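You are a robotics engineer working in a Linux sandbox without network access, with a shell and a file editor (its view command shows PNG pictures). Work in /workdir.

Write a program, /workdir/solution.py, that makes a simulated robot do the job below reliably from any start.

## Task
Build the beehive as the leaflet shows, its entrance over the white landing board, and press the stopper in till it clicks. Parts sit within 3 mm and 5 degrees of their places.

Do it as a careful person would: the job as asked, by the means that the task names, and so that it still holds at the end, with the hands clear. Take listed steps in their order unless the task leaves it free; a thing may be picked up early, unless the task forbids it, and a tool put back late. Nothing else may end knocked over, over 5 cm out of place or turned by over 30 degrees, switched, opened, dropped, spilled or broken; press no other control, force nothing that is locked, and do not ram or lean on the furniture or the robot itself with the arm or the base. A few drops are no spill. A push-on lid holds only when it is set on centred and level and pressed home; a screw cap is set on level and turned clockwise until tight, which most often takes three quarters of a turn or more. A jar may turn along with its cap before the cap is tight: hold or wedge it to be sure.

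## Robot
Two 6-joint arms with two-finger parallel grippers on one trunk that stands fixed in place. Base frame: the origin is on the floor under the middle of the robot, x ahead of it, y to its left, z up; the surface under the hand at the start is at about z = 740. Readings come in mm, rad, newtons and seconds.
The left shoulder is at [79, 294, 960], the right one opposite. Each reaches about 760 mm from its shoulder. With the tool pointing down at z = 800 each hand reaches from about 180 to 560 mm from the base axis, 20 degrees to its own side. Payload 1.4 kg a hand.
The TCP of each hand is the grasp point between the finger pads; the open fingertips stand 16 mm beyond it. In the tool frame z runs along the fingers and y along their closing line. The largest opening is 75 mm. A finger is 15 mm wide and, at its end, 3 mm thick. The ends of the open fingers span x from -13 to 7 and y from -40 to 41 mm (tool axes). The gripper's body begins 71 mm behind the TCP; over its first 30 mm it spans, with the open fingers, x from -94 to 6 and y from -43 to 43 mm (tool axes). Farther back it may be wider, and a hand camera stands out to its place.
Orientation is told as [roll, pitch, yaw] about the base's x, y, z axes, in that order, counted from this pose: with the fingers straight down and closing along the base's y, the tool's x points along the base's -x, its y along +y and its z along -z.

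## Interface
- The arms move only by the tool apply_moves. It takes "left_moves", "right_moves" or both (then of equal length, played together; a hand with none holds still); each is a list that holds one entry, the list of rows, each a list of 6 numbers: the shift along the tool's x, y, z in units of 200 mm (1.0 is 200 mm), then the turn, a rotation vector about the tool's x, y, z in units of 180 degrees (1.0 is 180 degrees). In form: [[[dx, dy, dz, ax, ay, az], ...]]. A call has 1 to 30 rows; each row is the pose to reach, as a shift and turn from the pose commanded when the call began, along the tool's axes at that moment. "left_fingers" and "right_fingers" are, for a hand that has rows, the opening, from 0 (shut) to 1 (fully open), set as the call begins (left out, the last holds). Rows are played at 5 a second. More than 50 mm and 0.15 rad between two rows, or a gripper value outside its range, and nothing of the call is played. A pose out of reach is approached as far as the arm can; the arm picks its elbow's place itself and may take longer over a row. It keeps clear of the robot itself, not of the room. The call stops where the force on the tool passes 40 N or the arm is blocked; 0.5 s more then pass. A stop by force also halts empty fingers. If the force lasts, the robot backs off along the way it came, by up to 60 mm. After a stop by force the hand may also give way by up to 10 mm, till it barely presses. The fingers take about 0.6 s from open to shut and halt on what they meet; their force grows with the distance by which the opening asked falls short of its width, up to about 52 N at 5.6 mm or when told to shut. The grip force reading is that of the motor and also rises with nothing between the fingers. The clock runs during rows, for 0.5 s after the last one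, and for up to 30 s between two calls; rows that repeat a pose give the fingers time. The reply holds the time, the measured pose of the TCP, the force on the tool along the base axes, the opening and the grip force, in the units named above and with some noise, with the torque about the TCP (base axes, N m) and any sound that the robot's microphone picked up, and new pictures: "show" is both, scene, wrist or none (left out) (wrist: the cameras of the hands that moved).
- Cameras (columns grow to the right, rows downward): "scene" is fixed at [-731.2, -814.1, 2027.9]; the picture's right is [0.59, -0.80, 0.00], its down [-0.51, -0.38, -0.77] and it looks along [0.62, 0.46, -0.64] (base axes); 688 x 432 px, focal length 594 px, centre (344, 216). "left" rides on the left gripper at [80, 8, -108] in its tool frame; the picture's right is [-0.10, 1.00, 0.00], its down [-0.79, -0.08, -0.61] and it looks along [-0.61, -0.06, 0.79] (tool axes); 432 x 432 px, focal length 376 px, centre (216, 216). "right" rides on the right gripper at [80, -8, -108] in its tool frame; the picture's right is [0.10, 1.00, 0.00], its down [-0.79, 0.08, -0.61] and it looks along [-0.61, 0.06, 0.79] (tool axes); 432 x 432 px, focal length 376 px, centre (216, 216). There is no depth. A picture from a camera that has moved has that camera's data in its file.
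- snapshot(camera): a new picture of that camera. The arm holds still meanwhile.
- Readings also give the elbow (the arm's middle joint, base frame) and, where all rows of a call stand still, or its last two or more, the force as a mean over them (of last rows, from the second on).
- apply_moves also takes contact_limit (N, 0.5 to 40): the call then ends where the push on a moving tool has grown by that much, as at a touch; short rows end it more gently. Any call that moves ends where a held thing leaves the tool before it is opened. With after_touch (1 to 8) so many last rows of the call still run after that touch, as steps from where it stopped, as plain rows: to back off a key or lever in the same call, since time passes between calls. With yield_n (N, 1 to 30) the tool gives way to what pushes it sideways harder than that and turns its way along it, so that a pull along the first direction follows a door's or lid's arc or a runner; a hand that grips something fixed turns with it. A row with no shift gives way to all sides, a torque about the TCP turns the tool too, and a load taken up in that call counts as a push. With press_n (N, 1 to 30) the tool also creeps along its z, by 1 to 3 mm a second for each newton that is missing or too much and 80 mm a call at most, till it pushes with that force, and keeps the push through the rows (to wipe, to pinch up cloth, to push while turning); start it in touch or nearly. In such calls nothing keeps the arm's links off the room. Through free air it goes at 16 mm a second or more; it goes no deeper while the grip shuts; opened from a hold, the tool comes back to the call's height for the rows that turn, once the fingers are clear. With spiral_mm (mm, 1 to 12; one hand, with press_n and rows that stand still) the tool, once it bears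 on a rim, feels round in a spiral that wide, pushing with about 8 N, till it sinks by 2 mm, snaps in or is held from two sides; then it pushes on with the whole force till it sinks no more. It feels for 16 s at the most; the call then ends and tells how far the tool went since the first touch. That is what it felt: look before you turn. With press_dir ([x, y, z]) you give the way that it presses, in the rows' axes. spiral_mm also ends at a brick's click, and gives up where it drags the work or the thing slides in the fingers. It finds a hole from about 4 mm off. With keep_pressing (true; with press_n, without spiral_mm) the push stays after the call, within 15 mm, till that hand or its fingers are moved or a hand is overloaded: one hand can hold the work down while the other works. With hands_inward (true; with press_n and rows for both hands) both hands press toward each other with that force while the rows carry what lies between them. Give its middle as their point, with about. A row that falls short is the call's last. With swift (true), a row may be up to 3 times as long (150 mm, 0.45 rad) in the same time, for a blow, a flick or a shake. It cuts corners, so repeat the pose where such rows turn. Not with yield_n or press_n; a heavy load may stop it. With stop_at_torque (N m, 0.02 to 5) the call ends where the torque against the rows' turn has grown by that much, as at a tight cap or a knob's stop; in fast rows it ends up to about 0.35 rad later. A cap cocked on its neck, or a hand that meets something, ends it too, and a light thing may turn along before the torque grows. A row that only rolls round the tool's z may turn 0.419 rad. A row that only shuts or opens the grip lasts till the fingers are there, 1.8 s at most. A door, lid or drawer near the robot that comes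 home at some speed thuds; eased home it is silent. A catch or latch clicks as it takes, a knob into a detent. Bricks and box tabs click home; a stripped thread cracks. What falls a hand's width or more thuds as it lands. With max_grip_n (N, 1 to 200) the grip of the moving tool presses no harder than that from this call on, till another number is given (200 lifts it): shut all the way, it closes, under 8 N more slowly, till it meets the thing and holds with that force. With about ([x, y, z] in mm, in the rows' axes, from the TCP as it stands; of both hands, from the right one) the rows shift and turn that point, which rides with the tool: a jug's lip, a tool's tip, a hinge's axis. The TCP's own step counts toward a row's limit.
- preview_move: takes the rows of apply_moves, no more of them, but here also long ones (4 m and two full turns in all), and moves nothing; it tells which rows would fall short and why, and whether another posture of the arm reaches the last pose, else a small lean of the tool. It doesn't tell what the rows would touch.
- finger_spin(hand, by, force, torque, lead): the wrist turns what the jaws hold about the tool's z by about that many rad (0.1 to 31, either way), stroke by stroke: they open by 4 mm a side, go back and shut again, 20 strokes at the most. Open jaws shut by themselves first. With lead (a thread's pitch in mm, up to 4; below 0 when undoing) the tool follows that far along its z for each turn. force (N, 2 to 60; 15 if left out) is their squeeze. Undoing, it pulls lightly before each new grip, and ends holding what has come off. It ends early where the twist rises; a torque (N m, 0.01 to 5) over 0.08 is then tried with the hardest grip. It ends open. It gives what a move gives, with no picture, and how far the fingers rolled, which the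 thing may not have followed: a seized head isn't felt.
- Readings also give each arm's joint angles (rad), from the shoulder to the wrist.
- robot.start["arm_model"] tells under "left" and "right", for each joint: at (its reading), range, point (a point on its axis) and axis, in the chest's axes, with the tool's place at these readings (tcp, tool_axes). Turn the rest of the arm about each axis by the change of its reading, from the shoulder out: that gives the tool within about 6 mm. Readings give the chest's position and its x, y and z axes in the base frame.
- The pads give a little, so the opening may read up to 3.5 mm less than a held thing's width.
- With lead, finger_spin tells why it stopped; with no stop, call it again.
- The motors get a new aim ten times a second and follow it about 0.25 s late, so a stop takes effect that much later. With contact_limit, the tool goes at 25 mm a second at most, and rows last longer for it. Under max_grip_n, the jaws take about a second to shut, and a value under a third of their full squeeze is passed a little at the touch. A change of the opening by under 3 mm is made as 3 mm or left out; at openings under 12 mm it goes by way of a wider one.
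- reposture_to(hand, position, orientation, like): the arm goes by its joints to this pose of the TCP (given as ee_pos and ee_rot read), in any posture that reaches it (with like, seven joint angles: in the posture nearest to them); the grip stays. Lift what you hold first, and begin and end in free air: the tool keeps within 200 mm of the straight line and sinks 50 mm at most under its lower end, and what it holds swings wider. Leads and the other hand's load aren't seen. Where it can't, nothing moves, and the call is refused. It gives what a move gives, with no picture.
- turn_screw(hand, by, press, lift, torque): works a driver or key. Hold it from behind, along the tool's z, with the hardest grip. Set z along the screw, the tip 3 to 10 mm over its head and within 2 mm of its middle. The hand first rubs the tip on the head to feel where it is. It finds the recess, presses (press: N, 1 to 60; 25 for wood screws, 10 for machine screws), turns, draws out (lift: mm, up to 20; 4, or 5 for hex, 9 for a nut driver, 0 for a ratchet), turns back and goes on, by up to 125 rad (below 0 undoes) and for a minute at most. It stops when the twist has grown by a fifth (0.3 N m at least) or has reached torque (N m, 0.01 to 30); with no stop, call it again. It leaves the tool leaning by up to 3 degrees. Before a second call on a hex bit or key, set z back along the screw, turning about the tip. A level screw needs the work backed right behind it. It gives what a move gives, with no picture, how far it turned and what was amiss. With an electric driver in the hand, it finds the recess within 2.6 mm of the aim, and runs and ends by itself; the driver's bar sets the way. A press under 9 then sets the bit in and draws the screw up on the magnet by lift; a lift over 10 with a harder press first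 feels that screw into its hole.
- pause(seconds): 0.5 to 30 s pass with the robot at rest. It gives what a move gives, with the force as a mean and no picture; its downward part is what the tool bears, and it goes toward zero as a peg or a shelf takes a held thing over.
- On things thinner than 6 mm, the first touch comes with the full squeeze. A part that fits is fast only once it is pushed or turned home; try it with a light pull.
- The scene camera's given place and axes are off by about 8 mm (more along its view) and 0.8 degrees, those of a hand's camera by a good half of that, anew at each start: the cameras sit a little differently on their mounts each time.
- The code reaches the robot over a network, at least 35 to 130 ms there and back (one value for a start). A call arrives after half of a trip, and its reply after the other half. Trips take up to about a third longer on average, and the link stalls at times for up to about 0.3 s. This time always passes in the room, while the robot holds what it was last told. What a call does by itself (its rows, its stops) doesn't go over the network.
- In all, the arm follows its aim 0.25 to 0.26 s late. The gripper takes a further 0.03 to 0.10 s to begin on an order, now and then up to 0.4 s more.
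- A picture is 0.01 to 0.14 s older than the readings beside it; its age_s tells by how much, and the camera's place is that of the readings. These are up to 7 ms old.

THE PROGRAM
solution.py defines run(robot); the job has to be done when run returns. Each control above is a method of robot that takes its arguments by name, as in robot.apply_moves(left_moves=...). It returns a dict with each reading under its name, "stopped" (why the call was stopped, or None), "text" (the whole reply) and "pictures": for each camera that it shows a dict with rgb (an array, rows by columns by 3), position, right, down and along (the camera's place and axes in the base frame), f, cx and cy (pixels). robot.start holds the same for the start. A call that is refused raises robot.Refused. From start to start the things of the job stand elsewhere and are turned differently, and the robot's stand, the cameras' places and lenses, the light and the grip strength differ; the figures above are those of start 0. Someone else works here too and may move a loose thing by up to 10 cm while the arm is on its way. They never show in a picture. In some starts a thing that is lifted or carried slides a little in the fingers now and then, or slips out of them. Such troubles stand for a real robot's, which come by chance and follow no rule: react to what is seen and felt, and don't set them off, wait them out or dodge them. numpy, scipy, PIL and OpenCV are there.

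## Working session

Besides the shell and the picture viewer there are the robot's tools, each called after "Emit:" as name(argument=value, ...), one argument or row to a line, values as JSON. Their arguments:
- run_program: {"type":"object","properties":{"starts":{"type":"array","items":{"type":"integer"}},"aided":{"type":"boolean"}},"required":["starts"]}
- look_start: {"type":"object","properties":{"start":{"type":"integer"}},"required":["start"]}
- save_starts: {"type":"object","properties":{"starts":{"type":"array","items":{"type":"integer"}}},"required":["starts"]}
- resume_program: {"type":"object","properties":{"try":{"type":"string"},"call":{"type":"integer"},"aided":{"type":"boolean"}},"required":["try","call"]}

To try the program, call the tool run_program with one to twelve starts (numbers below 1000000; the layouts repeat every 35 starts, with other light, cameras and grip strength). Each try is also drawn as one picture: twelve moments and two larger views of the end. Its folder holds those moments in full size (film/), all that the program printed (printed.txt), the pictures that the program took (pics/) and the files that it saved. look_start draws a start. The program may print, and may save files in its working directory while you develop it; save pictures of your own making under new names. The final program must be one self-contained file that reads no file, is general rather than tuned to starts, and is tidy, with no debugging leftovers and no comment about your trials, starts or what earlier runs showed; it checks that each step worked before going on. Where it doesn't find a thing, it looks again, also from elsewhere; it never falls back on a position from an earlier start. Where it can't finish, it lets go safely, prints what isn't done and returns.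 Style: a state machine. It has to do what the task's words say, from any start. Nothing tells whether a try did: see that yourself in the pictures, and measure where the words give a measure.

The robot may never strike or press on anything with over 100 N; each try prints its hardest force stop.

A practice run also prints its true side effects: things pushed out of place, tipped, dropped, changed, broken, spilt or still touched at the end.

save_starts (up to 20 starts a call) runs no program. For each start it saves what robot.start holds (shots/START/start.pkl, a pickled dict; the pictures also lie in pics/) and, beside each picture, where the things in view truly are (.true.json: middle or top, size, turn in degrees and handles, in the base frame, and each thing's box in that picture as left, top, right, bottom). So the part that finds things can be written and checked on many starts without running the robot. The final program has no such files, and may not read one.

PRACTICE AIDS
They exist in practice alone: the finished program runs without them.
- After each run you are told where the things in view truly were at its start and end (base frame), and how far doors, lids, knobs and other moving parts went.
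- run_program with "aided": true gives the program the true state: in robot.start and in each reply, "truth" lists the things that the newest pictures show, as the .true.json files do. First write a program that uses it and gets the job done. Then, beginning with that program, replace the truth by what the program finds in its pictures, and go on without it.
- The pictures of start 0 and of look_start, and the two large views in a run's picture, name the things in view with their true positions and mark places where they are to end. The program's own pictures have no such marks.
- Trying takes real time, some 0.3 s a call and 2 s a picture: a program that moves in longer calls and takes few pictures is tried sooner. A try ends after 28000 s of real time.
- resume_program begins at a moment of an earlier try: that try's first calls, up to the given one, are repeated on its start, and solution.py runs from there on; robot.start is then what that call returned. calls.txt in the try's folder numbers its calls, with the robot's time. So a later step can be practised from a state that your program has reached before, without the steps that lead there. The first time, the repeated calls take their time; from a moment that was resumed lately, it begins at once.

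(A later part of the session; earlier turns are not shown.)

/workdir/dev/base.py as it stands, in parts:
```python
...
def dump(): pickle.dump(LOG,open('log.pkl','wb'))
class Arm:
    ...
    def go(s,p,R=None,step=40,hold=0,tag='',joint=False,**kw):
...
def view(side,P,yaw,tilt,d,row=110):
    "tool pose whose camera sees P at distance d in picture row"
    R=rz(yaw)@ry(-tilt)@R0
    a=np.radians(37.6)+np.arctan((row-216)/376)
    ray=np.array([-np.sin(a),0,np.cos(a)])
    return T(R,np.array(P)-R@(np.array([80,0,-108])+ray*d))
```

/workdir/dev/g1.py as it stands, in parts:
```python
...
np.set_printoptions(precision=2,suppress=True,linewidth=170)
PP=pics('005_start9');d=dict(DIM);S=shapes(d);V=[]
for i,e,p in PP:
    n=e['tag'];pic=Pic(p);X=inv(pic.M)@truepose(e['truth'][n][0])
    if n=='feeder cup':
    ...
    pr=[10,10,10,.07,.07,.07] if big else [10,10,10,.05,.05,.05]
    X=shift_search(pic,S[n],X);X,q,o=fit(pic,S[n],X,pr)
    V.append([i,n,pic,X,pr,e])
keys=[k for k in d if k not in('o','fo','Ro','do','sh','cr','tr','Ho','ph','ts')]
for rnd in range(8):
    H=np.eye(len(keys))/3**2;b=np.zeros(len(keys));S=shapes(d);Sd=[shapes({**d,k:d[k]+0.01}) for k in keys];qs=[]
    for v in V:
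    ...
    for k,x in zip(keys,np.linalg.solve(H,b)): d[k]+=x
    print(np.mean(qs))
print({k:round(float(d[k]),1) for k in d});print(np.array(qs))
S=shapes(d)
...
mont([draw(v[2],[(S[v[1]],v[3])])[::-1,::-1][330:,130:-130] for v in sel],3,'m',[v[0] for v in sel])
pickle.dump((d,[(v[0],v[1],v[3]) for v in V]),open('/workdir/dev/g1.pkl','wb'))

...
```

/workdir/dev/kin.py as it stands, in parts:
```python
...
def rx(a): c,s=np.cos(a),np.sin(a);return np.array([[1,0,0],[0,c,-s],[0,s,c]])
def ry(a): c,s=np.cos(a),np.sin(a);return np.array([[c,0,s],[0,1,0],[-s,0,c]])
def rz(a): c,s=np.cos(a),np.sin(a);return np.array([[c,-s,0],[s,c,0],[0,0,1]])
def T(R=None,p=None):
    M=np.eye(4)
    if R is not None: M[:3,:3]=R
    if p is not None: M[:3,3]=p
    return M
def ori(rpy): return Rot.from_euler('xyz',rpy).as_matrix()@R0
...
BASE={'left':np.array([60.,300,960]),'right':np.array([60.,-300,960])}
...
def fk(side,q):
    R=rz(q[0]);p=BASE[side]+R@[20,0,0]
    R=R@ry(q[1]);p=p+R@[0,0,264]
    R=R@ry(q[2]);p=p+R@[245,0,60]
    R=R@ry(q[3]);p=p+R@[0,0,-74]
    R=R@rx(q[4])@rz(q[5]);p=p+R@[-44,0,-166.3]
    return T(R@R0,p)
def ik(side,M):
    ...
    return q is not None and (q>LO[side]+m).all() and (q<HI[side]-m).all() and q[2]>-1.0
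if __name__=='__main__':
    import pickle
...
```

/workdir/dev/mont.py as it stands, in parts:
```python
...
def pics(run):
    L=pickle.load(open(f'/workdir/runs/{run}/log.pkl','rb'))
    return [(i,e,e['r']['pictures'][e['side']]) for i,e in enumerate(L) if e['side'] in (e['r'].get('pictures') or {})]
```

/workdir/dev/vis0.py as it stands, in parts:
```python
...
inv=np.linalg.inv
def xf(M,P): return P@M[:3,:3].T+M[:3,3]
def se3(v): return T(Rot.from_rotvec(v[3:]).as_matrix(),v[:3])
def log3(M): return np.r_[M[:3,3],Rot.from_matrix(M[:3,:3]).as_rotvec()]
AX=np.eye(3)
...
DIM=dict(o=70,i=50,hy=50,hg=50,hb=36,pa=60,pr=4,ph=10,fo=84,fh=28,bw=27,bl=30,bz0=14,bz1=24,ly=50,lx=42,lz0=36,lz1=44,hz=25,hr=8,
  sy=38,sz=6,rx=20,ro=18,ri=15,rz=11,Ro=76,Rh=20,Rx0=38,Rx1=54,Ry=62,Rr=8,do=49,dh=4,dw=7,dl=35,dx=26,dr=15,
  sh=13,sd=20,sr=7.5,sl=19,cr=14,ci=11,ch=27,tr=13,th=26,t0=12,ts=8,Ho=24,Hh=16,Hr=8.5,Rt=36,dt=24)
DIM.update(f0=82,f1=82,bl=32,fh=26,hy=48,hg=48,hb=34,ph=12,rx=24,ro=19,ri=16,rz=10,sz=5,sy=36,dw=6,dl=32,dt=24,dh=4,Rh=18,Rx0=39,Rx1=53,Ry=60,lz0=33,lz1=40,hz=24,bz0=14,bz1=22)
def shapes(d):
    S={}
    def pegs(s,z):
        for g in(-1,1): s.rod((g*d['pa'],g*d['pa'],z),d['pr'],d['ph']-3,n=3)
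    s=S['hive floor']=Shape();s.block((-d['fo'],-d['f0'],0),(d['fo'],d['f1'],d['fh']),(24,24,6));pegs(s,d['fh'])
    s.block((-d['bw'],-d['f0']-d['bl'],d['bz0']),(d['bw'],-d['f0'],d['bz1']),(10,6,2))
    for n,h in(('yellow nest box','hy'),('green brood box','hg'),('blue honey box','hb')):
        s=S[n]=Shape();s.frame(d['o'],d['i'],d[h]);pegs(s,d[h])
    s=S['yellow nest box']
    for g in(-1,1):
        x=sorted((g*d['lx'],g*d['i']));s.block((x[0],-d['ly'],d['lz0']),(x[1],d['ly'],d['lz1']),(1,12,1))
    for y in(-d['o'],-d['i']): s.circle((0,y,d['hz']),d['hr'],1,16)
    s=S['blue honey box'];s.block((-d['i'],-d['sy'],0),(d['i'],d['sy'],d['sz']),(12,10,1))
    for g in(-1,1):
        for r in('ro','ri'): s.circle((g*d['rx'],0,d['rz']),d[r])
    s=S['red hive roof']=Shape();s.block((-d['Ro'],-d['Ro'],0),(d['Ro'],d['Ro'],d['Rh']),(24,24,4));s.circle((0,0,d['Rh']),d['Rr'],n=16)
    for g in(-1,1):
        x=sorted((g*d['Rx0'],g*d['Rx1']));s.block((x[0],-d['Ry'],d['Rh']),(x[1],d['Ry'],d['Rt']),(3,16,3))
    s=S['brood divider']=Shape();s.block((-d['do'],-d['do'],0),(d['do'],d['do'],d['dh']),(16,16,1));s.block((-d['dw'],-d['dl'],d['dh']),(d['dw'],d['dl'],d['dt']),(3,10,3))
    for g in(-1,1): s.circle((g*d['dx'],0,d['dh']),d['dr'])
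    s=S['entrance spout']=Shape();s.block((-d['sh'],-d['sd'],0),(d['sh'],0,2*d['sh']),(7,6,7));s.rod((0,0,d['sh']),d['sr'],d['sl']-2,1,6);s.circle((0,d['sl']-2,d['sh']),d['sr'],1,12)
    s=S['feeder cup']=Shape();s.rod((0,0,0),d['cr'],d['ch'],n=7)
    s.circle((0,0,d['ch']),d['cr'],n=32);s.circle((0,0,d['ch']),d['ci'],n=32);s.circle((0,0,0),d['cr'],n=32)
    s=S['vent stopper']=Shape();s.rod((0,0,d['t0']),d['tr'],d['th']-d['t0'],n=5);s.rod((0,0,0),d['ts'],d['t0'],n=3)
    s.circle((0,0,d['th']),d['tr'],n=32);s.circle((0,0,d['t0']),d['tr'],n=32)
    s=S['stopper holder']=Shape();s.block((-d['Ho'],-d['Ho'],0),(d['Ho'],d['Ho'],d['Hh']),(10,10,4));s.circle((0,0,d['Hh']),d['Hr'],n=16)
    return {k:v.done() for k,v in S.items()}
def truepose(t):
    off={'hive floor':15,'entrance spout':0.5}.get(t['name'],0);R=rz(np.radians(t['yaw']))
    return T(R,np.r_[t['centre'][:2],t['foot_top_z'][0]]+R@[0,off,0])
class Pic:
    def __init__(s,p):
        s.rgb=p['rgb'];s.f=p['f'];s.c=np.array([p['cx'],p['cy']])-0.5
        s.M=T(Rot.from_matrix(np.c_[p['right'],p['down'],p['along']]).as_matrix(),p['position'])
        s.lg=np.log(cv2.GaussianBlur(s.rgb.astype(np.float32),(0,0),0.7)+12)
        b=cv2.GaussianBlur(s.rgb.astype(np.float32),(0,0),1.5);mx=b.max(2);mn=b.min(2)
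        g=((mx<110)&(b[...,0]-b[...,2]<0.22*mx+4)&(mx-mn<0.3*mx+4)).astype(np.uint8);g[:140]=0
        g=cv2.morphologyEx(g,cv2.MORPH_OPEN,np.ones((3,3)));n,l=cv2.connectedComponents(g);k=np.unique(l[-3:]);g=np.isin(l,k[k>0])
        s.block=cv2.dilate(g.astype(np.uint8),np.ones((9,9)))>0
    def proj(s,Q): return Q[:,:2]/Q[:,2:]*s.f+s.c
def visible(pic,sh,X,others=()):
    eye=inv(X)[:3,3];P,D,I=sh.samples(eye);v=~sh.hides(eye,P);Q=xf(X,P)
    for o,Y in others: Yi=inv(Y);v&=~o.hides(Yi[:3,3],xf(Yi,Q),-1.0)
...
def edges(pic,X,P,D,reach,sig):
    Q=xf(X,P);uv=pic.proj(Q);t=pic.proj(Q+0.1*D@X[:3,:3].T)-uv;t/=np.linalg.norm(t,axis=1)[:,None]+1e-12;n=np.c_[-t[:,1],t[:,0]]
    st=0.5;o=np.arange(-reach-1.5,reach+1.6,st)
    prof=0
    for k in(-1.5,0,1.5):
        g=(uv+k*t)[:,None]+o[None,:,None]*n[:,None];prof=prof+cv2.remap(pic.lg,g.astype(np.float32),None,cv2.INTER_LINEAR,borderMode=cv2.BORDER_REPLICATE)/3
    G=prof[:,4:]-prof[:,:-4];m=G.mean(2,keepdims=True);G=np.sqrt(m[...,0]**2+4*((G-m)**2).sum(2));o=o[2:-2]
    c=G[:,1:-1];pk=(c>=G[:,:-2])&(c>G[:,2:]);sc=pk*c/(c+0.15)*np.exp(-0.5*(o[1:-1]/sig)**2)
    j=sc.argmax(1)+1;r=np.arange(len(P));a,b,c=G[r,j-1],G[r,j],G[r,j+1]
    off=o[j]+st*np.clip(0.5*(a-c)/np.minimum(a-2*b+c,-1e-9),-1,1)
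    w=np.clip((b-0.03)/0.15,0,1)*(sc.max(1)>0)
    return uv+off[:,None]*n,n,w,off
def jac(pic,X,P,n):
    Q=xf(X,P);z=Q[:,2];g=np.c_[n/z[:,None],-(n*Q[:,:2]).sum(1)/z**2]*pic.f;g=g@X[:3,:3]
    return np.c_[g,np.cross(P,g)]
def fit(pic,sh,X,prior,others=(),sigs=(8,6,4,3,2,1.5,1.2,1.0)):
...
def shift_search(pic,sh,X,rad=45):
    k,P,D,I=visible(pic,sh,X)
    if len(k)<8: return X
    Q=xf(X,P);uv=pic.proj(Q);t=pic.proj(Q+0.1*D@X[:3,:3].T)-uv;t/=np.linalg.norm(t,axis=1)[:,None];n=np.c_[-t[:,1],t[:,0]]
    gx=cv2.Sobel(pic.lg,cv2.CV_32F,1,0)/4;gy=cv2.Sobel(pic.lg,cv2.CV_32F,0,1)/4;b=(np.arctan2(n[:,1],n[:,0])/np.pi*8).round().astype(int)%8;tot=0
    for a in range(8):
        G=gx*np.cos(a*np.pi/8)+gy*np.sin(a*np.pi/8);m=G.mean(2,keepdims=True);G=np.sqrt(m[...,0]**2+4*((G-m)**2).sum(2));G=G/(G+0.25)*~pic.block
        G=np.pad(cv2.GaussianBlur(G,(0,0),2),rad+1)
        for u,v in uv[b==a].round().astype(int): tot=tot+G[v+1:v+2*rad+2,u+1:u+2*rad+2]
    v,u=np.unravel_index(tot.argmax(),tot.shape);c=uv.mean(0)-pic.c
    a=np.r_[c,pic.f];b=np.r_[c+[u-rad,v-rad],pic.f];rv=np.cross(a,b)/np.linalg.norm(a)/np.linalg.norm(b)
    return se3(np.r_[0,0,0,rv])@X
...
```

View /workdir/pics/m2.png

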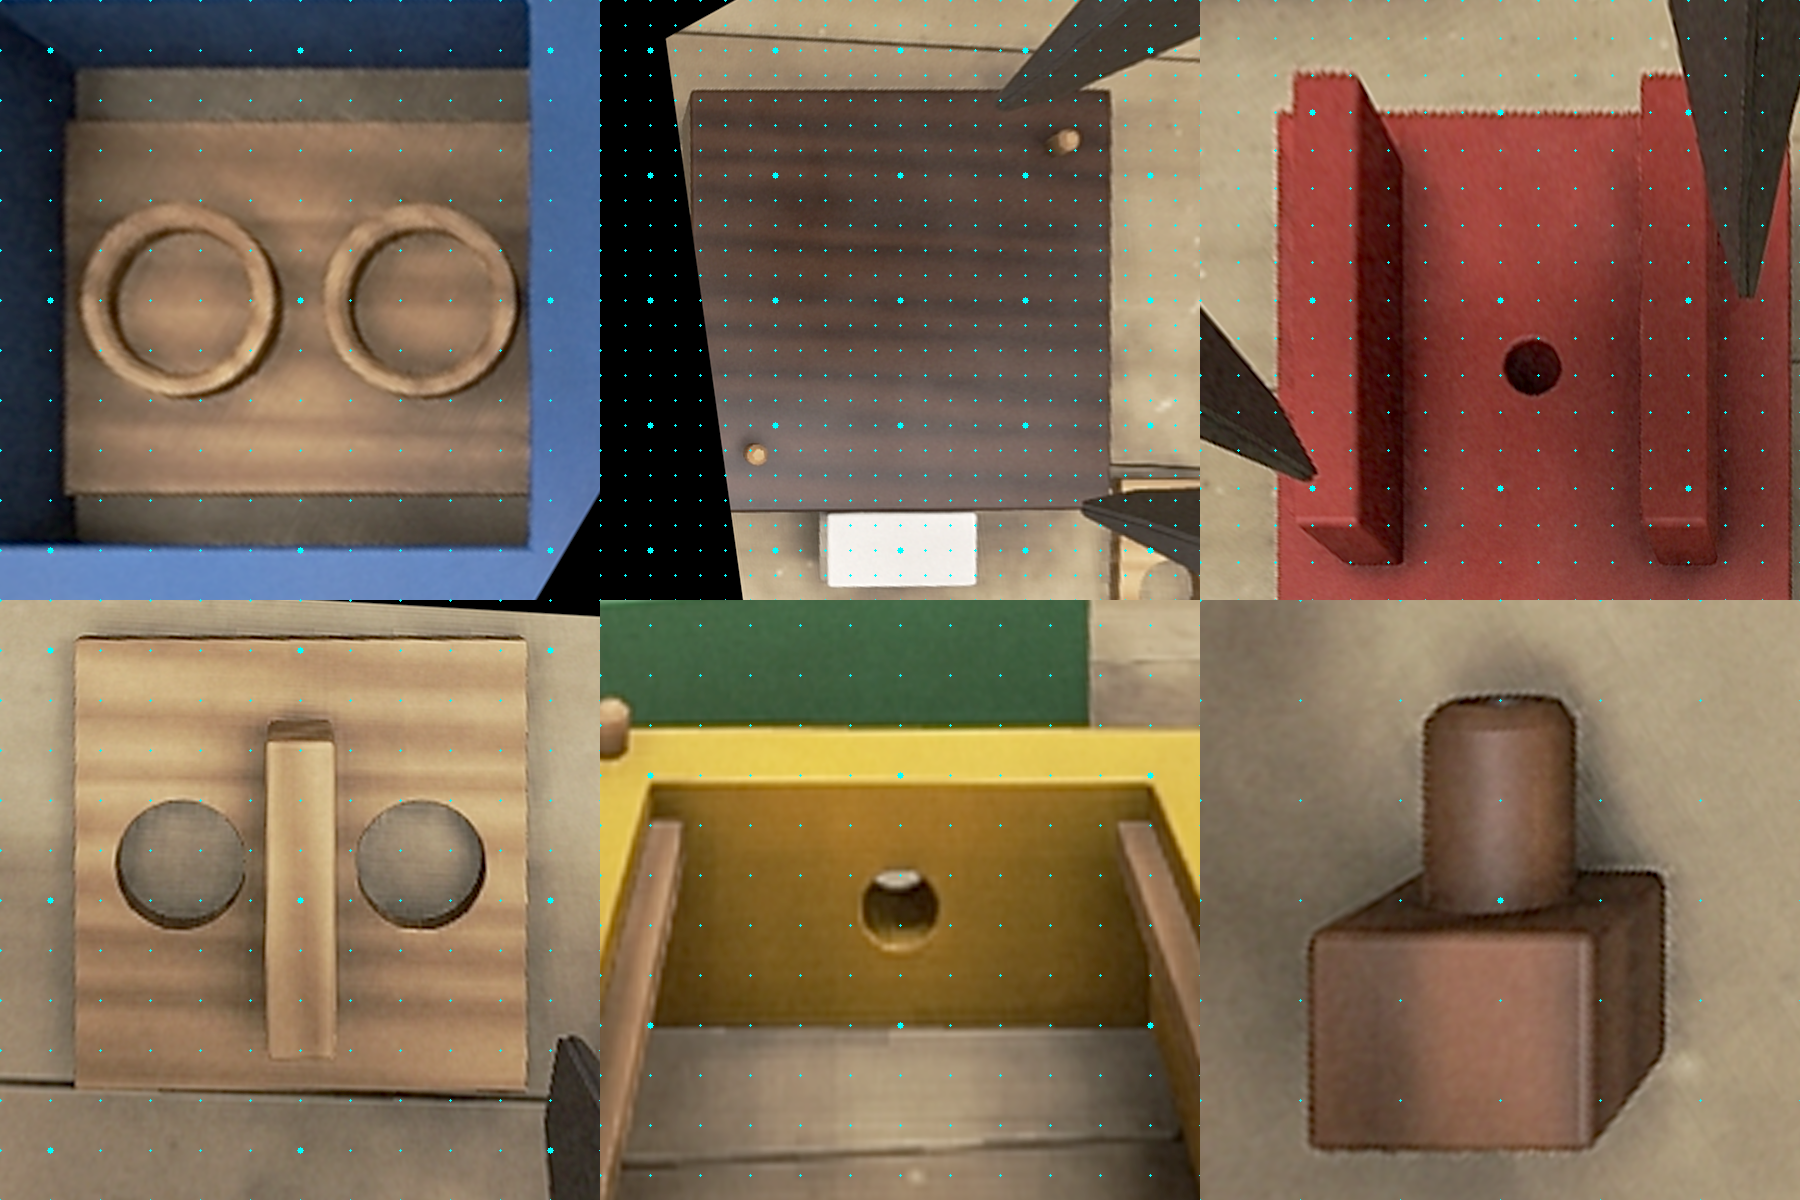

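```bash
cd /workdir; python3 - <<'E'
s=open('dev/vis0.py').read()
s=s.replace("def proj(s,Q): return Q[:,:2]/Q[:,2:]*s.f+s.c","""def proj(s,Q):
        u=Q[:,:2]/Q[:,2:];r=np.minimum((u*u).sum(1),1.0)[:,None];L=s.lens
        return u*(1+L[0]+L[1]*r+L[4]*r*r)*s.f+s.c+L[2:4]*100""")
s=s.replace("s.rgb=p['rgb'];","s.rgb=p['rgb'];s.lens=np.zeros(5);")
s=s.replace("s.lg=np.log(cv2.GaussianBlur(s.rgb.astype(np.float32),(0,0),0.7)+12)","s.lg=cv2.GaussianBlur(s.rgb.astype(np.float32),(0,0),0.7)+12")
s=s.replace("G=prof[:,4:]-prof[:,:-4];m=G.mean(2,keepdims=True);G=np.sqrt(m[...,0]**2+4*((G-m)**2).sum(2));o=o[2:-2]",
"G0=prof[:,4:]-prof[:,:-4];lev=(prof[:,4:]+prof[:,:-4])/2;G=G0/lev;m=G.mean(2,keepdims=True);G=np.sqrt(m[...,0]**2+4*((G-m)**2).sum(2));o=o[2:-2]")
s=s.replace("""j=sc.argmax(1)+1;r=np.arange(len(P));a,b,c=G[r,j-1],G[r,j],G[r,j+1]
""","""j=sc.argmax(1)+1;r=np.arange(len(P));strength=G[r,j]
    u=G0[r,j]/lev[r,j];u=(u.mean(1,keepdims=True)/3+4*(u-u.mean(1,keepdims=True)))/lev[r,j];G=(G0*u[:,None]).sum(2)
    for _ in range(2): j=np.clip(j+np.argmax([G[r,j-1],G[r,j],G[r,j+1]],0)-1,1,G.shape[1]-2)
    a,b,c=G[r,j-1],G[r,j],G[r,j+1]
""").replace("w=np.clip((b-0.03)/0.15,0,1)","w=np.clip((strength-0.03)/0.15,0,1)")
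s=s.replace("gx=cv2.Sobel(pic.lg,cv2.CV_32F,1,0)/4;gy=cv2.Sobel(pic.lg,cv2.CV_32F,0,1)/4","gx=cv2.Sobel(np.log(pic.lg),cv2.CV_32F,1,0)/4;gy=cv2.Sobel(np.log(pic.lg),cv2.CV_32F,0,1)/4")
s=s.replace("def shapes(d):","DIM.update(f0=84,f1=84,bl=30,bw=30,fh=28,hy=50,hg=50,hb=36,ph=10,rx=24,ro=19,ri=15,rz=11,sz=5,sy=38,dw=7,dl=32,dt=24,dh=5,Rh=18,Rx0=38,Rx1=54,Ry=60,lz0=34,lz1=42,lx=43,hz=25,bz0=14,bz1=24,dr=14,sl=19)\ndef shapes(d):")
open('dev/vis0.py','w').write(s)
s=open('dev/g1.py').read()
s=s.replace("d=dict(DIM);","d=dict(DIM);LENS={'left':np.zeros(5),'right':np.zeros(5)};import os;LP=np.array(eval(os.environ.get('LP','[.05,.1,.03,.03,1e-4]')));").replace("pic=Pic(p);","pic=Pic(p);pic.lens=LENS[e['side']];")
s=s.replace("'ph','ts')]","'ph','ts','Rt','dt','ch','Hh','th')]")
s=s.replace("H=np.eye(len(keys))/3**2;b=np.zeros(len(keys))","H=np.diag(1/np.r_[np.full(len(keys),3),LP,LP]**2);b=np.zeros(len(keys)+10)")
s=s.replace("        J=jac(","""        Jl=np.zeros((len(Jd),10))
        for a in range(5):
            pic.lens[a]+=1e-4;Jl[:,a+5*(e['side']=='right')]=((pic.proj(xf(X,o['P']))-u0)*o['n']).sum(1)/1e-4;pic.lens[a]-=1e-4
        Jd=np.c_[Jd,Jl]
        J=jac(""")
s=s.replace("    print(np.mean(qs))","    x=np.linalg.solve(H,b);LENS['left']+=x[-10:-5];LENS['right']+=x[-5:];print(round(np.mean(qs),3),LENS['left']*100,LENS['right']*100)")
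s=s.replace("range(8)","range(10)").replace("pickle.dump((d,","pickle.dump((d,LENS,")
open('dev/g1.py','w').write(s)
E
python3 dev/g1.py
```

```text
0.746 [-0.1  -0.77  0.14  0.65 -0.  ] [-1.14 -1.21  0.77 -3.59  0.  ]
0.797 [-0.11 -0.9   0.14  0.6   0.  ] [-1.84 -1.1   1.51 -6.99  0.  ]
0.8 [-0.11 -1.03  0.1   0.89  0.  ] [-2.18 -0.56  2.3  -9.86  0.  ]
0.801 [-0.04 -1.14  0.01  1.17 -0.  ] [ -2.46  -0.09   2.57 -11.73   0.  ]
0.803 [-0.02 -1.12  0.1   1.4  -0.  ] [ -2.28   0.24   2.47 -12.12   0.  ]
0.806 [-0.02 -1.15  0.17  1.53 -0.  ] [ -2.2    0.36   2.33 -12.32   0.  ]
0.808 [-0.01 -1.21  0.19  1.67 -0.  ] [ -2.16   0.35   2.28 -12.38   0.  ]
0.808 [ 0.01 -1.27  0.2   1.84 -0.  ] [ -2.16   0.26   2.28 -12.48   0.  ]
0.811 [ 0.   -1.26  0.19  1.92 -0.  ] [ -2.21   0.19   2.18 -12.6    0.  ]
0.81 [ 0.01 -1.27  0.18  1.97  0.  ] [ -2.27   0.15   2.18 -12.79   0.  ]
{'o': 70.0, 'i': 50.3, 'hy': 49.0, 'hg': 48.9, 'hb': 34.8, 'pa': 60.3, 'pr': 3.9, 'ph': 10.0, 'fo': 84.0, 'fh': 27.8, 'bw': 30.1, 'bl': 30.2, 'bz0': 15.1, 'bz1': 24.5, 'ly': 49.9, 'lx': 43.3, 'lz0': 33.7, 'lz1': 40.9, 'hz': 24.3, 'hr': 7.2, 'sy': 37.7, 'sz': 5.0, 'rx': 24.1, 'ro': 18.7, 'ri': 15.1, 'rz': 11.1, 'Ro': 76.0, 'Rh': 17.9, 'Rx0': 37.6, 'Rx1': 54.6, 'Ry': 59.7, 'Rr': 8.4, 'do': 49.0, 'dh': 5.9, 'dw': 6.6, 'dl': 31.7, 'dx': 26.1, 'dr': 14.2, 'sh': 13.0, 'sd': 19.9, 'sr': 7.2, 'sl': 20.1, 'cr': 14.0, 'ci': 11.1, 'ch': 27.0, 'tr': 13.0, 'th': 26.0, 't0': 10.8, 'ts': 8.0, 'Ho': 24.0, 'Hh': 16.0, 'Hr': 9.2, 'Rt': 36.0, 'dt': 24.0, 'f0': 83.9, 'f1': 84.6}
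[0.49 0.83 0.85 0.83 0.87 0.82 0.83 0.37 0.88 0.93 0.89 0.9  0.89 0.86 0.84 0.9  0.87 0.89 0.75 0.83 0.64 0.83 0.78 0.84 0.39 0.53 0.83 0.83 0.82 0.8  0.8  0.92 0.9
 0.92 0.91 0.94 0.94 0.91 0.9  0.53 0.72 0.82 0.86 0.41 0.9  0.86 0.88 0.88 0.89 0.86 0.86 0.92]
```

```bash
cd /workdir; sed -i "s/X=shift_search(pic,S\[n\],X);X,q,o=fit(pic,S\[n\],X,pr)/X0=X;X=max([fit(pic,S[n],shift_search(pic,S[n],X0@se3(np.r_[0,0,0,a,b,c])),pr) for a,b,c in((0,0,0),(0,0,.06),(0,0,-.06),(.06,0,0),(-.06,0,0),(0,.06,0),(0,-.06,0))],key=lambda r:r[1])[0]/" dev/g1.py; LP='[1e-5]*5' python3 dev/g1.py | tail -3
cat > dev/g2.py <<'E'
import sys;sys.path.insert(0,'/workdir/dev')
from vis0 import *;from mont import *
from scipy.optimize import least_squares
np.set_printoptions(precision=2,suppress=True,linewidth=170)
d,LENS,V=pickle.load(open('/workdir/dev/g1.pkl','rb'));S=shapes(d);PP={i:(e,p) for i,e,p in pics('005_start9')}
for side in('left','right'):
  D=[]
  for i,n,X in V:
    e,p=PP[i]
    if e['side']!=side: continue
    pic=Pic(p);X,q,o=fit(pic,S[n],X,[10,10,10,.1,.1,.1],sigs=(1.5,1))
    if q<0.65: continue
    t=min(e['truth'][n],key=lambda t:np.linalg.norm(truepose(t)[:3,3]-(pic.M@X)[:3,3]))
    Mt=T(ori(e['r'][side+'_ee_rot']),e['r'][side+'_ee_pos'])
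    C=truepose(t)@inv(X)
    if n in('hive floor','yellow nest box','green brood box','blue honey box','red hive roof','brood divider'): print(i,n[:6],(C[:3,3]-pic.M[:3,3]),np.degrees(log3(C@inv(pic.M))[3:]),np.degrees(ik(side,Mt)),np.degrees(ik(side,C@inv(pic.M)@Mt)-ik(side,Mt)) if ik(side,C@inv(pic.M)@Mt) is not None else '')
E
python3 dev/g2.py
```

```text
{'o': 70.0, 'i': 50.3, 'hy': 49.1, 'hg': 49.0, 'hb': 34.9, 'pa': 60.3, 'pr': 3.9, 'ph': 10.0, 'fo': 84.0, 'fh': 28.1, 'bw': 30.2, 'bl': 30.5, 'bz0': 15.9, 'bz1': 25.0, 'ly': 49.9, 'lx': 43.3, 'lz0': 33.8, 'lz1': 40.9, 'hz': 24.3, 'hr': 7.3, 'sy': 37.7, 'sz': 5.0, 'rx': 24.1, 'ro': 18.8, 'ri': 15.0, 'rz': 11.1, 'Ro': 76.0, 'Rh': 18.1, 'Rx0': 37.8, 'Rx1': 54.8, 'Ry': 59.8, 'Rr': 8.4, 'do': 49.0, 'dh': 5.9, 'dw': 6.6, 'dl': 31.8, 'dx': 26.1, 'dr': 14.2, 'sh': 13.0, 'sd': 19.9, 'sr': 7.2, 'sl': 20.1, 'cr': 14.0, 'ci': 11.1, 'ch': 27.0, 'tr': 13.0, 'th': 26.0, 't0': 11.3, 'ts': 8.0, 'Ho': 24.0, 'Hh': 16.0, 'Hr': 9.3, 'Rt': 36.0, 'dt': 24.0, 'f0': 84.0, 'f1': 84.1}
[0.85 0.83 0.85 0.84 0.88 0.83 0.83 0.92 0.88 0.93 0.88 0.9  0.88 0.84 0.83 0.9  0.87 0.89 0.73 0.87 0.69 0.83 0.77 0.81 0.81 0.82 0.84 0.85 0.83 0.81 0.8  0.91 0.88
 0.92 0.91 0.91 0.95 0.92 0.9  0.76 0.68 0.77 0.84 0.87 0.9  0.85 0.87 0.87 0.92 0.85 0.86 0.92]
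1 blue h [-16.66  11.54  -0.91] [ 0.1  -4.8   1.56] [ 30.2   48.26 -40.97  -7.52   0.78 -97.99] [ 2.5  -4.9   8.15 -7.4  -2.45 -0.84]
2 blue h [-14.53   4.54  -5.5 ] [ 0.4  -4.12  1.34] [ 30.34  51.16 -46.    -5.21   0.73 -49.02] [ 1.84 -6.09 10.37 -8.01 -1.81 -0.44]
4 blue h [-12.99   2.71  -3.91] [ 1.02 -3.56  1.35] [ 42.39  32.26   0.66 -42.99 -17.97 -58.87] [ 2.08 -3.18  5.   -4.98 -1.82 -0.4 ]
6 blue h [-9.69 -0.24 -3.32] [-0.09 -3.79  0.9 ] [ 31.53  21.01  18.53 -60.34  -0.08  -0.5 ] [ 1.61 -3.49  4.72 -4.38 -2.22  0.14]
8 blue h [-3.27  0.23  1.42] [-0.1  -3.53  1.18] [ 31.93  51.09 -45.94  -5.6    0.52  49.2 ] [ 0.7  -4.29  7.13 -5.78 -1.95  0.54]
10 blue h [-1.5  -0.36  1.98] [-1.1  -3.68  1.38] [ 20.23  33.14  -0.29 -42.25  19.29  59.  ] [ 0.77 -2.62  3.94 -4.04 -2.17  1.09]
12 blue h [0.02 4.48 7.71] [-0.23 -3.71  1.23] [ 32.16  48.21 -40.73  -7.83   1.15  98.81] [ 0.7  -2.49  3.92 -4.44 -2.17  0.6 ]
14 green  [-12.6    7.82  -2.67] [-0.42 -3.79  1.23] [ 14.    43.63 -18.73 -34.67 -17.69 -57.47] [ 1.77 -4.64  7.69 -6.52 -1.46 -0.28]
16 green  [-11.02   2.16  -3.02] [-1.31 -3.22  0.61] [  3.81  30.95   2.92 -54.39   0.25  -0.4 ] [ 0.93 -4.14  6.21 -5.19 -1.55  0.28]
18 green  [-4.82 -1.92  1.21] [-2.16 -2.88  1.05] [ -5.9   42.32 -18.19 -35.59  18.57  57.8 ] [ 0.22 -3.64  6.03 -5.08 -1.62  1.28]
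20 yellow [-13.45   8.87  -0.29] [-1.22 -4.58  1.63] [  5.86   9.39  17.02 -26.31   1.   -97.36] [ 2.17 -4.09  4.36 -4.68 -1.78 -0.48]
21 yellow [-15.45   2.28  -5.42] [-0.7  -4.19  1.59] [  6.23   9.93  16.19 -25.81   0.95 -48.63] [ 1.41 -4.75  5.01 -4.34 -1.2   0.22]
22 yellow [-13.5    2.35  -3.2 ] [ 0.41 -4.09  1.59] [ 25.94  -0.37  40.75 -47.8  -18.94 -66.25] [ 2.72 -4.38  4.1  -3.23 -1.67 -0.92]
24 yellow [-12.77  -3.38  -6.44] [-0.64 -3.9   1.88] [  7.83  10.47  15.54 -26.12   0.11   0.19] [ 0.71 -4.75  5.11 -4.15 -1.15  1.22]
25 yellow [-9.97 -3.55 -4.65] [-1.07 -3.53  1.3 ] [  7.46 -15.54  54.45 -59.7    0.7    0.8 ] [ 0.78 -5.33  3.62 -1.64 -1.23  1.07]
27 yellow [-5.51 -5.03 -0.57] [-0.86 -3.41  1.58] [  8.91   9.81  16.28 -26.02   0.52  48.79] [-0.06 -3.56  3.65 -3.32 -1.33  1.68]
28 yellow [-3.23 -6.58  0.95] [-2.43 -2.85  1.79] [-10.57   0.14  40.52 -47.73  20.33  66.85] [-0.6  -2.91  2.84 -2.25 -1.49  2.79]
29 yellow [-0.53 -1.28  6.41] [-1.24 -3.63  1.55] [  9.18   8.15  18.12 -26.11   1.08  98.54] [ 0.06 -2.62  2.59 -3.35 -1.76  1.54]
32 hive f [-11.12  11.94   2.64] [-2.88 -3.72  1.68] [-25.64  31.68 -11.29 -20.03   0.34 -97.94] [ 0.91 -5.21  7.32 -6.7  -1.    0.81]
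33 hive f [-13.99   8.78  -6.13] [-2.89 -3.4   1.22] [-25.63  34.   -14.91 -18.67   0.32 -49.25] [ 0.67 -5.83  8.73 -7.21 -1.14  0.58]
34 hive f [-13.66   7.11  -5.72] [-2.37 -3.75  1.48] [-11.75  21.67  18.   -48.5  -18.76 -60.71] [ 1.34 -4.76  7.07 -6.61 -1.55  0.47]
36 hive f [-12.8    0.3   -4.61] [-2.1  -2.6   1.41] [-24.58  34.36 -15.45 -18.91  -0.29  -0.4 ] [-0.16 -4.69  6.8  -5.36 -0.78  1.6 ]
37 hive f [-15.27  -1.05  -8.  ] [-2.07 -3.38  0.93] [-24.56   9.92  34.3  -64.62   0.09   0.25] [-0.99 -4.62  6.32 -5.63  0.32  1.94]
39 hive f [-8.74 -8.43  0.62] [-1.75 -2.09  1.55] [-23.95  33.66 -14.34 -19.1    0.35  48.93] [-1.15 -3.22  4.28 -3.69 -0.67  2.71]
40 hive f [-11.27  -7.82  -4.15] [-2.52 -2.15  1.51] [-37.63  21.73  18.08 -48.35  19.23  61.29] [-1.77 -2.53  4.29 -3.85 -0.08  3.54]
42 hive f [ -1.38 -10.51   4.91] [-1.67 -1.85  1.64] [-23.58  31.61 -11.09 -20.54   0.7   98.58] [-1.38 -1.48  1.69 -2.57 -0.7   3.03]
64 red hi [ 6.47 -5.42 -0.23] [-1.62 -0.85 -2.15] [ 30.9   42.55 -16.59 -37.98 -18.78 -57.79] [-0.83  0.05 -0.61  0.97 -2.06 -0.98]
66 red hi [6.62 2.3  2.2 ] [-0.86  0.12 -2.26] [ 20.99  31.5    4.28 -56.75  -0.64  -0.34] [-0.35  1.63 -3.    1.83 -1.39 -1.51]
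68 red hi [3.17 8.14 3.92] [-0.84  1.3  -2.05] [ 11.01  42.32 -16.7  -38.25  18.07  57.42] [ 0.84  2.69 -5.17  3.07 -1.17 -2.84]
70 brood  [  4.53 -11.81  -6.33] [-2.34 -1.02 -1.9 ] [ 40.12  28.16   5.84 -34.05   0.51 -95.41] [-1.41 -1.25  2.14 -0.19 -2.45 -0.51]
71 brood  [  6.7  -11.89  -0.87] [-1.49 -1.83 -1.85] [  54.77   36.91    0.24  -29.89  -20.28 -111.49] [-1.06 -1.79  2.32  0.04 -2.23 -1.17]
72 brood  [ 8.68 -3.92 -3.34] [-2.34 -1.15 -1.84] [ 41.84  32.58  -0.13 -30.8   -0.58 -47.45] [-1.29  0.65 -0.86  0.91 -2.5  -0.63]
73 brood  [10.47 -6.55 -0.5 ] [-1.25 -1.41 -2.17] [ 53.77  21.42  26.53 -58.55 -18.28 -57.08] [-1.89 -0.48  0.19  0.4  -1.9   0.08]
75 brood  [9.39 6.36 2.82] [-2.13 -0.78 -1.79] [ 44.93  32.71  -2.95 -30.66  -0.93  -0.52] [-0.53  2.99 -4.94  2.93 -2.07 -1.24]
76 brood  [6.22 1.91 2.98] [-1.18 -0.38 -2.38] [ 44.73  13.64  38.35 -72.9   -0.47  -0.03] [-0.93  1.14 -2.13  1.56 -1.55 -0.97]
78 brood  [-0.98  6.69  2.29] [-1.31 -1.44 -2.32] [ 47.25  30.75   0.3  -32.14  -0.17  46.54] [ 0.56  1.82 -2.65  0.88 -2.   -2.84]
79 brood  [-0.59  5.46  4.85] [-1.81  0.43 -2.19] [ 35.13  21.69  25.97 -57.76  17.97  57.41] [ 0.85  1.42 -2.65  1.77 -1.72 -2.91]
80 brood  [-5.26  3.77  2.08] [-1.55 -0.45 -2.21] [ 48.29  26.57   6.92 -33.98   0.28  95.64] [ 1.28  1.32 -1.85  1.43 -1.36 -3.49]
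81 brood  [-4.48  5.19  3.48] [-2.38  0.54 -1.48] [ 34.17  36.85   0.31 -29.93  19.87 111.79] [ 1.51  0.98 -2.14  1.86 -1.24 -3.37]
```

```bash
cd /workdir; cat > dev/g3.py <<'E'
import sys;sys.path.insert(0,'/workdir/dev')
from vis0 import *;from mont import *
from scipy.optimize import least_squares
np.set_printoptions(precision=2,suppress=True,linewidth=170)
d,LENS,V=pickle.load(open('/workdir/dev/g1.pkl','rb'));S=shapes(d);PP={i:(e,p) for i,e,p in pics('005_start9')}
def frames(side,q):
    F=[];R=rz(q[0]);F.append((BASE[side],AX[2]));p=BASE[side]+R@[20,0,0];F.append((p,R[:,1]));C=[]
    R=R@ry(q[1]);C.append((p+R@[0,0,132],1.5));p=p+R@[0,0,264];F.append((p,R[:,1]))
    R=R@ry(q[2]);C.append((p+R@[125,0,55],1.0));p=p+R@[245,0,60];F.append((p,R[:,1]))
    R=R@ry(q[3]);C.append((p+R@[0,0,-55],0.45));p=p+R@[0,0,-74];F.append((p,R[:,0]))
    R=R@rx(q[4]);C.append((p,0.4));F.append((p,R[:,2]));R=R@rz(q[5]);C.append((p+R@[-5,0,-80],0.7))
    return F,C
def grav(side,q):
    F,C=frames(side,q);t=np.zeros(6)
    for j in range(1,6): t[j]=sum(np.cross(c-F[j][0],[0,0,-9.81*m])@F[j][1] for c,m in C[j-1:])/1000
    return t
if __name__=='__main__':
 for side in('left','right'):
  D=[];names=[]
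  for i,n,X in V:
    e,p=PP[i]
    if e['side']!=side: continue
    pic=Pic(p);X,q,o=fit(pic,S[n],X,[10,10,10,.1,.1,.1],sigs=(1.5,1))
    if q<0.65: continue
    t=min(e['truth'][n],key=lambda t:np.linalg.norm(truepose(t)[:3,3]-(pic.M@X)[:3,3]))
    Mt=T(ori(e['r'][side+'_ee_rot']),e['r'][side+'_ee_pos']);q=ik(side,Mt)
    if n not in names: names.append(n)
    Cv=inv(o['H'])+np.diag(np.r_[[.2]*3,[.002]*3]**2)
    D.append(dict(i=i,k=names.index(n),X=X,O=truepose(t),q=q,cam=inv(Mt)@pic.M,L=np.linalg.cholesky(inv(Cv)).T,g=grav(side,q),lag=ik(side,e['cmd'])-q))
  for mode in([],['g'],['g','b'],['g','s'],['g','b','s'],['g','c']):
    def res(x,raw=False):
        out=[]
        for v in D:
            q=v['q']+x[:6]+x[12:18]*v['g']+x[18:24]*np.tanh(v['lag']/0.002)+x[24:30]*np.tanh(v['g']/0.05)+x[30:36]*(v['q']-D[0]['q'])
            o=x[36+3*v['k']:][:3];X=inv(fk(side,q)@v['cam']@se3(x[6:12]))@v['O']@T(rz(o[2]),[o[0],o[1],0])
            r=log3(inv(v['X'])@X);out.append(r if raw else v['L']@r)
        if raw: return np.array(out)
        pr=np.r_[[.05]*6,[4]*3,[.008]*3,[.01 if 'g' in mode else 1e-6]*6,[.01 if 'b' in mode else 1e-6]*6,[.01 if 's' in mode else 1e-6]*6,[.02 if 'c' in mode else 1e-6]*6,[.4,.4,.007]*len(names)]
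        return np.r_[np.concatenate(out),x/pr]
    r=least_squares(res,np.zeros(36+3*len(names)),x_scale='jac',loss='soft_l1');x=r.x;e=res(x,True)
    print(side,mode,round(r.cost,1),'rms',e[:,:3].std(0),np.degrees(np.median(np.abs(e[:,3:]),0)*1.48));print('   off',np.degrees(x[:6]),'cam',x[6:9],np.degrees(x[9:12]),*[(k,np.degrees(x[a:a+6])) for k,a in(('g',12),('b',18),('s',24),('c',30)) if k in mode])
E
python3 dev/g3.py | sed 's/array//g'
```

```text
left [] 340.7 rms [0.89 0.37 0.85] [0.31 0.41 0.16]
   off [ 1.06 -0.73  1.3  -3.79 -1.84  0.59] cam [-2.54 -3.01 -6.42] [0.01 0.42 0.32]
left ['g'] 251.1 rms [0.57 0.65 0.71] [0.38 0.26 0.16]
   off [ 1.06 -3.54  5.99 -3.98 -1.86  0.52] cam [-2.63 -4.2  -5.32] [0.02 0.42 0.33] ('g', ([-0.  ,  0.16, -0.62,  0.33,  0.62,  0.01]))
left ['g', 'b'] 235.2 rms [0.43 0.59 0.67] [0.34 0.26 0.16]
   off [ 1.   -3.23  5.67 -3.9  -1.87  0.6 ] cam [-2.69 -4.21 -5.06] [0.03 0.42 0.37] ('g', ([ 0.  ,  0.15, -0.63,  0.36,  0.88,  0.  ])) ('b', ([-0.08, -0.03,  0.  , -0.01,  0.01, -0.01]))
left ['g', 's'] 245.8 rms [0.55 0.61 0.73] [0.37 0.28 0.16]
   off [ 1.07 -3.42  5.12 -3.85 -1.87  0.48] cam [-2.74 -4.63 -4.85] [0.06 0.44 0.3 ] ('g', ([ 0.  ,  0.16, -0.5 ,  0.08,  0.08,  0.01])) ('s', ([ 0.  , -0.09,  0.1 ,  0.11,  0.07,  0.12]))
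left ['g', 'b', 's'] 233.5 rms [0.42 0.58 0.69] [0.32 0.26 0.16]
   off [ 1.01 -3.17  5.08 -3.84 -1.87  0.56] cam [-2.78 -4.43 -4.9 ] [0.05 0.43 0.35] ('g', ([-0.  ,  0.15, -0.53,  0.2 ,  0.32,  0.  ])) ('b', ([-0.07, -0.02, -0.  , -0.01,  0.01, -0.  ])) ('s', ([ 0.  , -0.09,  0.1 ,  0.08,  0.08,  0.07]))
left ['g', 'c'] 240.8 rms [0.56 0.85 0.64] [0.49 0.27 0.16]
   off [ 1.24 -6.5   8.57 -4.02 -1.88  0.44] cam [-2.72 -4.54 -4.86] [-0.02  0.44  0.33] ('g', ([-0.  ,  0.39, -1.04,  0.5 , -0.7 ,  0.01])) ('c', ([ 0.39, -1.76, -0.22, -0.18, -0.58,  0.03]))
right [] 292.1 rms [1.15 1.08 1.59] [0.27 0.39 0.31]
   off [ 0.51  0.15  0.12  0.67 -1.74 -2.3 ] cam [-5.49  6.39  5.39] [-0.49 -0.31  0.02]
right ['g'] 246.0 rms [0.96 1.14 1.43] [0.38 0.61 0.32]
   off [ 0.4   0.63 -0.25  0.83 -1.7  -2.2 ] cam [-5.62  6.32  5.43] [-0.47 -0.28  0.03] ('g', ([-0.  , -0.01, -0.06,  0.79, -1.76, -0.01]))
right ['g', 'b'] 196.1 rms [0.78 1.13 1.3 ] [0.36 0.49 0.15]
   off [ 0.37  0.81 -0.91  1.1  -1.69 -2.21] cam [-5.59  5.6   5.64] [-0.7  -0.26  0.02] ('g', ([-0.  , -0.01,  0.02,  0.55, -0.  , -0.  ])) ('b', ([-0.21, -0.05, -0.  , -0.07, -0.08, -0.06]))
right ['g', 's'] 244.8 rms [0.99 1.15 1.41] [0.37 0.62 0.32]
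   off [ 0.39  0.62 -0.31  0.85 -1.69 -2.2 ] cam [-5.59  6.25  5.5 ] [-0.51 -0.28  0.03] ('g', ([ 0.  , -0.01, -0.06,  0.9 , -0.39, -0.01])) ('s', ([-0.  ,  0.02, -0.01, -0.03, -0.17, -0.11]))
right ['g', 'b', 's'] 192.2 rms [0.75 1.14 1.37] [0.37 0.5  0.15]
   off [ 0.38  0.64 -0.83  1.25 -1.7  -2.24] cam [-5.64  5.12  6.07] [-0.69 -0.28  0.02] ('g', ([ 0.  , -0.01, -0.01,  0.19, -0.43, -0.  ])) ('b', ([-0.21, -0.06, -0.02, -0.1 , -0.06, -0.06])) ('s', ([-0.  ,  0.03, -0.03,  0.13,  0.09, -0.03]))
right ['g', 'c'] 205.4 rms [0.9  0.86 1.2 ] [0.36 0.39 0.26]
   off [ 0.93  0.88 -0.78  0.87 -1.72 -2.18] cam [-5.57  7.06  4.35] [-0.55 -0.25  0.02] ('g', ([-0.  , -0.01,  0.06,  0.19, -0.17, -0.  ])) ('c', ([-1.23, -0.09,  0.07, -0.35, -0.12, -0.05]))
```

```bash
cd /workdir; cat > dev/g4.py <<'E'
import sys;sys.path.insert(0,'/workdir/dev')
from g3 import *
import matplotlib
E
python3 -c "import matplotlib" ; cat > dev/g4.py <<'E'
import sys;sys.path.insert(0,'/workdir/dev')
from g3 import *
L=pickle.load(open('runs/005_start9/log.pkl','rb'))
for side in('left','right'):
    A=[];prev=None
    for e in L:
        if e['side']!=side: continue
        r=e['r'];M=T(ori(r[side+'_ee_rot']),r[side+'_ee_pos']);q=ik(side,M);qc=ik(side,e['cmd'])
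        F,_=frames(side,q);w=np.array(r[side+'_ft_force']);m=np.array(r[side+'_ft_torque'])
        tau=np.array([a@(np.cross((M[:3,3]-p)/1000,w)+m) for p,a in F])
        if prev is not None and r.get('pictures'): A.append(np.r_[qc-q,tau,qc-prev[0],grav(side,q)])
        prev=(qc,q)
    A=np.array(A)
    for j in range(6):
        lag,tau,dq,g=A[:,j],A[:,6+j],A[:,12+j],A[:,18+j]
        X=np.c_[lag,np.ones(len(A)),g];c=np.linalg.lstsq(X,tau,rcond=None)[0]
        k=np.abs(dq)>0.03;X2=np.c_[np.sign(dq),np.ones(len(A)),g][k];c2=np.linalg.lstsq(X2,lag[k],rcond=None)[0]
        print(side,j,'tau=',c,'res',(tau-X@c).std().round(3),'| lag mrad = sign,const,g',c2*1000,'res',((lag[k]-X2@c2).std()*1000).round(2),'g range',g.min().round(1),g.max().round(1))
E
python3 dev/g4.py
```

```text
left 0 tau= [-25.12   0.06   0.  ] res 0.225 | lag mrad = sign,const,g [5.11 1.41 0.  ] res 3.13 g range 0.0 0.0
left 1 tau= [38.34  0.35  0.05] res 0.356 | lag mrad = sign,const,g [ 12.6  -15.37   0.28] res 6.13 g range 3.0 11.7
left 2 tau= [-150.92   -2.36    0.67] res 0.933 | lag mrad = sign,const,g [ 8.71 -4.62  2.05] res 4.99 g range 4.9 5.4
left 3 tau= [71.81  0.75 -1.99] res 0.758 | lag mrad = sign,const,g [ 9.21 -4.    0.29] res 3.71 g range -0.0 0.5
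left 4 tau= [2.06 0.06 0.47] res 0.092 | lag mrad = sign,const,g [ 10.12  -8.57 -13.1 ] res 3.38 g range -0.2 0.1
left 5 tau= [-12.    -0.11 306.33] res 0.156 | lag mrad = sign,const,g [  7.37  -6.78 517.02] res 3.09 g range -0.0 0.0
right 0 tau= [-36.99  -0.04   0.  ] res 0.263 | lag mrad = sign,const,g [5.84 1.92 0.  ] res 2.44 g range 0.0 0.0
right 1 tau= [18.08  0.45 -0.05] res 0.593 | lag mrad = sign,const,g [13.25 -0.66 -0.41] res 3.38 g range 2.7 12.7
right 2 tau= [-152.19    1.72   -0.41] res 1.029 | lag mrad = sign,const,g [ 7.82 -6.27  1.37] res 4.65 g range 3.8 5.4
right 3 tau= [69.76 -0.4   0.38] res 0.896 | lag mrad = sign,const,g [11.88  1.55  8.29] res 4.5 g range -0.2 0.5
right 4 tau= [10.15 -0.06  0.2 ] res 0.119 | lag mrad = sign,const,g [9.13 3.76 1.94] res 2.67 g range -0.2 0.2
right 5 tau= [ -0.42  -0.06 156.1 ] res 0.161 | lag mrad = sign,const,g [  8.2   -0.32 571.77] res 2.45 g range -0.0 0.0Traceback (most recent call last):
  File "<string>", line 1, in <module>
    import matplotlib
ModuleNotFoundError: No module named 'matplotlib'
```

```bash
cd /workdir; cat > solution.py <<'E'
import sys; sys.path.insert(0,'/workdir/dev')
from base import *
def run(robot):
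    a=Arm(robot,'left');s='left'
    a.go([400,120,900],ori([0,0,-0.6]),joint=True,hold=1)
    q0=ik(s,T(a.R,a.p));out=[]
    def rec(r,tag):
        q=ik(s,T(ori(r[s+'_ee_rot']),r[s+'_ee_pos']));out.append(f"{tag} t{r['clock']} cmd {(ik(s,T(a.R,a.p))-q0)[0]*1000:.0f} q {((q-q0)*1000).round(1)} F {r[s+'_ft_force']} {r[s+'_ft_torque']} p {r[s+'_ee_pos']}")
    rec(a.last,'arrive')
    for k in range(3): rec(robot.pause(seconds=1.5),'pause')
    for d in [4,8,12,16,20,24,28,30,32,34,30,26,22,18,14,10,6,2,0,-2,-4,26,30,0,-4]:
        M=fk(s,q0+d/1000);rec(a.go(M[:3,3],M[:3,:3]),'step')
    for k in range(2): rec(robot.pause(seconds=1.5),'pause')
    open('out.txt','w').write('\n'.join(out))
    # look at the other gripper from the side
    b=Arm(robot,'right')
    for R,f in((ori([0,0,0]),1.0),(ori([0,0,0]),0.0),(ori([0,0,-np.pi/2]),1.0),(ori([0,0,-np.pi/2]),0.0)):
        a.go([370,110,880],R,joint=True,fingers=f,hold=3)
        M=view('right',[390,110,910],np.radians(90),np.radians(42),300,190)
        b.go(M[:3,3],M[:3,:3],joint=True,hold=1,show='both',tag='grip')
    for f in(0.0,0.2,0.35,0.6):
        b.go([300,-300,900],ori([0,0,0]),joint=True,fingers=f,hold=5,show='wrist',tag='fing')
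    dump();print('\n'*1500)
E
```

```text
(no output)
```

Emit:
run_program(
  starts=[9],
)

```text
start 9: the program ran to its end; ended at 68 s after 46 calls; force stops 0; side effects: none; picture: runs/006_start9/film.png
truly, at the start (base frame, mm): hive floor middle [432.0, 128.0, 759.0], turned -87.0 degrees; yellow nest box middle [362.0, 342.0, 770.0], turned 94.0 degrees; entrance spout middle [256.0, -285.0, 753.0], turned 157.0 degrees; brood divider middle [331.0, -32.0, 752.0], turned 92.0 degrees; green brood box middle [579.0, 333.0, 770.0], turned -98.0 degrees; blue honey box middle [462.0, 544.0, 763.0], turned -72.0 degrees; feeder cup middle [560.0, -292.0, 753.0], turned -3.0 degrees; feeder cup middle [490.0, -392.0, 753.0], turned 97.0 degrees; red hive roof middle [548.0, -114.0, 758.0], turned -93.0 degrees; vent stopper middle [410.0, -138.0, 753.0], turned 166.0 degrees; stopper holder middle [470.0, -295.0, 748.0], turned -90.0 degrees
truly, at the end (base frame, mm): hive floor middle [432.0, 128.0, 759.0], turned -87.0 degrees; yellow nest box middle [362.0, 342.0, 770.0], turned 94.0 degrees; entrance spout middle [256.0, -285.0, 753.0], turned 157.0 degrees; brood divider middle [331.0, -32.0, 752.0], turned 92.0 degrees; green brood box middle [579.0, 333.0, 770.0], turned -98.0 degrees; blue honey box middle [462.0, 544.0, 763.0], turned -72.0 degrees; feeder cup middle [560.0, -292.0, 753.0], turned -3.0 degrees; red hive roof middle [548.0, -114.0, 758.0], turned -93.0 degrees; vent stopper middle [410.0, -138.0, 753.0], turned 166.0 degrees; stopper holder middle [470.0, -295.0, 748.0], turned -90.0 degrees; leaflet middle [790.0, 106.0, 873.0], turned -88.0 degrees
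8 0.99 1.2 ] F [3.8, -0.8, 0.6] w 75.2 stop None t 51.1
34 grip right cmd [390.  -48.9 957.7] [  0. -42.  90.] err [ 2.1 -2.9  3.6] [-0.12 -0.43 -0.66] F [0.8, -0.1, 2.4] w 75.2 stop None t 52.1
35  left cmd [370. 110. 880.] [  0.   0. -90.] err [ 1.1  2.4 -7.7] [1.08 1.04 0.8 ] F [2.0, -2.0, -0.7] w 0.0 stop None t 54.0
36 grip right cmd [390.  -48.9 957.7] [  0. -42.  90.] err [ 2.  -2.8  3.4] [-0.18 -0.38 -0.62] F [0.9, -0.3, 1.7] w 75.2 stop None t 55.0
38 fing right cmd [ 300. -300.  900.] [ 0.  0. -0.] err [ 4.9  1.7 -2.3] [ 0.52 -0.51  0.29] F [2.8, -0.3, -0.3] w 0.0 stop None t 61.4
39 fing right cmd [ 300. -300.  900.] [0. 0. 0.] err [ 4.7  1.4 -2.3] [ 0.4  -0.4   0.29] F [2.8, -0.1, -0.5] w 15.2 stop None t 63.8
40 fing right cmd [ 300. -300.  900.] [0. 0. 0.] err [ 4.7  1.3 -2.3] [ 0.29 -0.4   0.34] F [2.7, -0.3, 0.0] w 26.0 stop None t 65.8
41 fing right cmd [ 300. -300.  900.] [0. 0. 0.] err [ 4.6  1.  -2.3] [ 0.17 -0.4   0.34] F [2.4, -0.7, -0.4] w 44.8 stop None t 67.8
```

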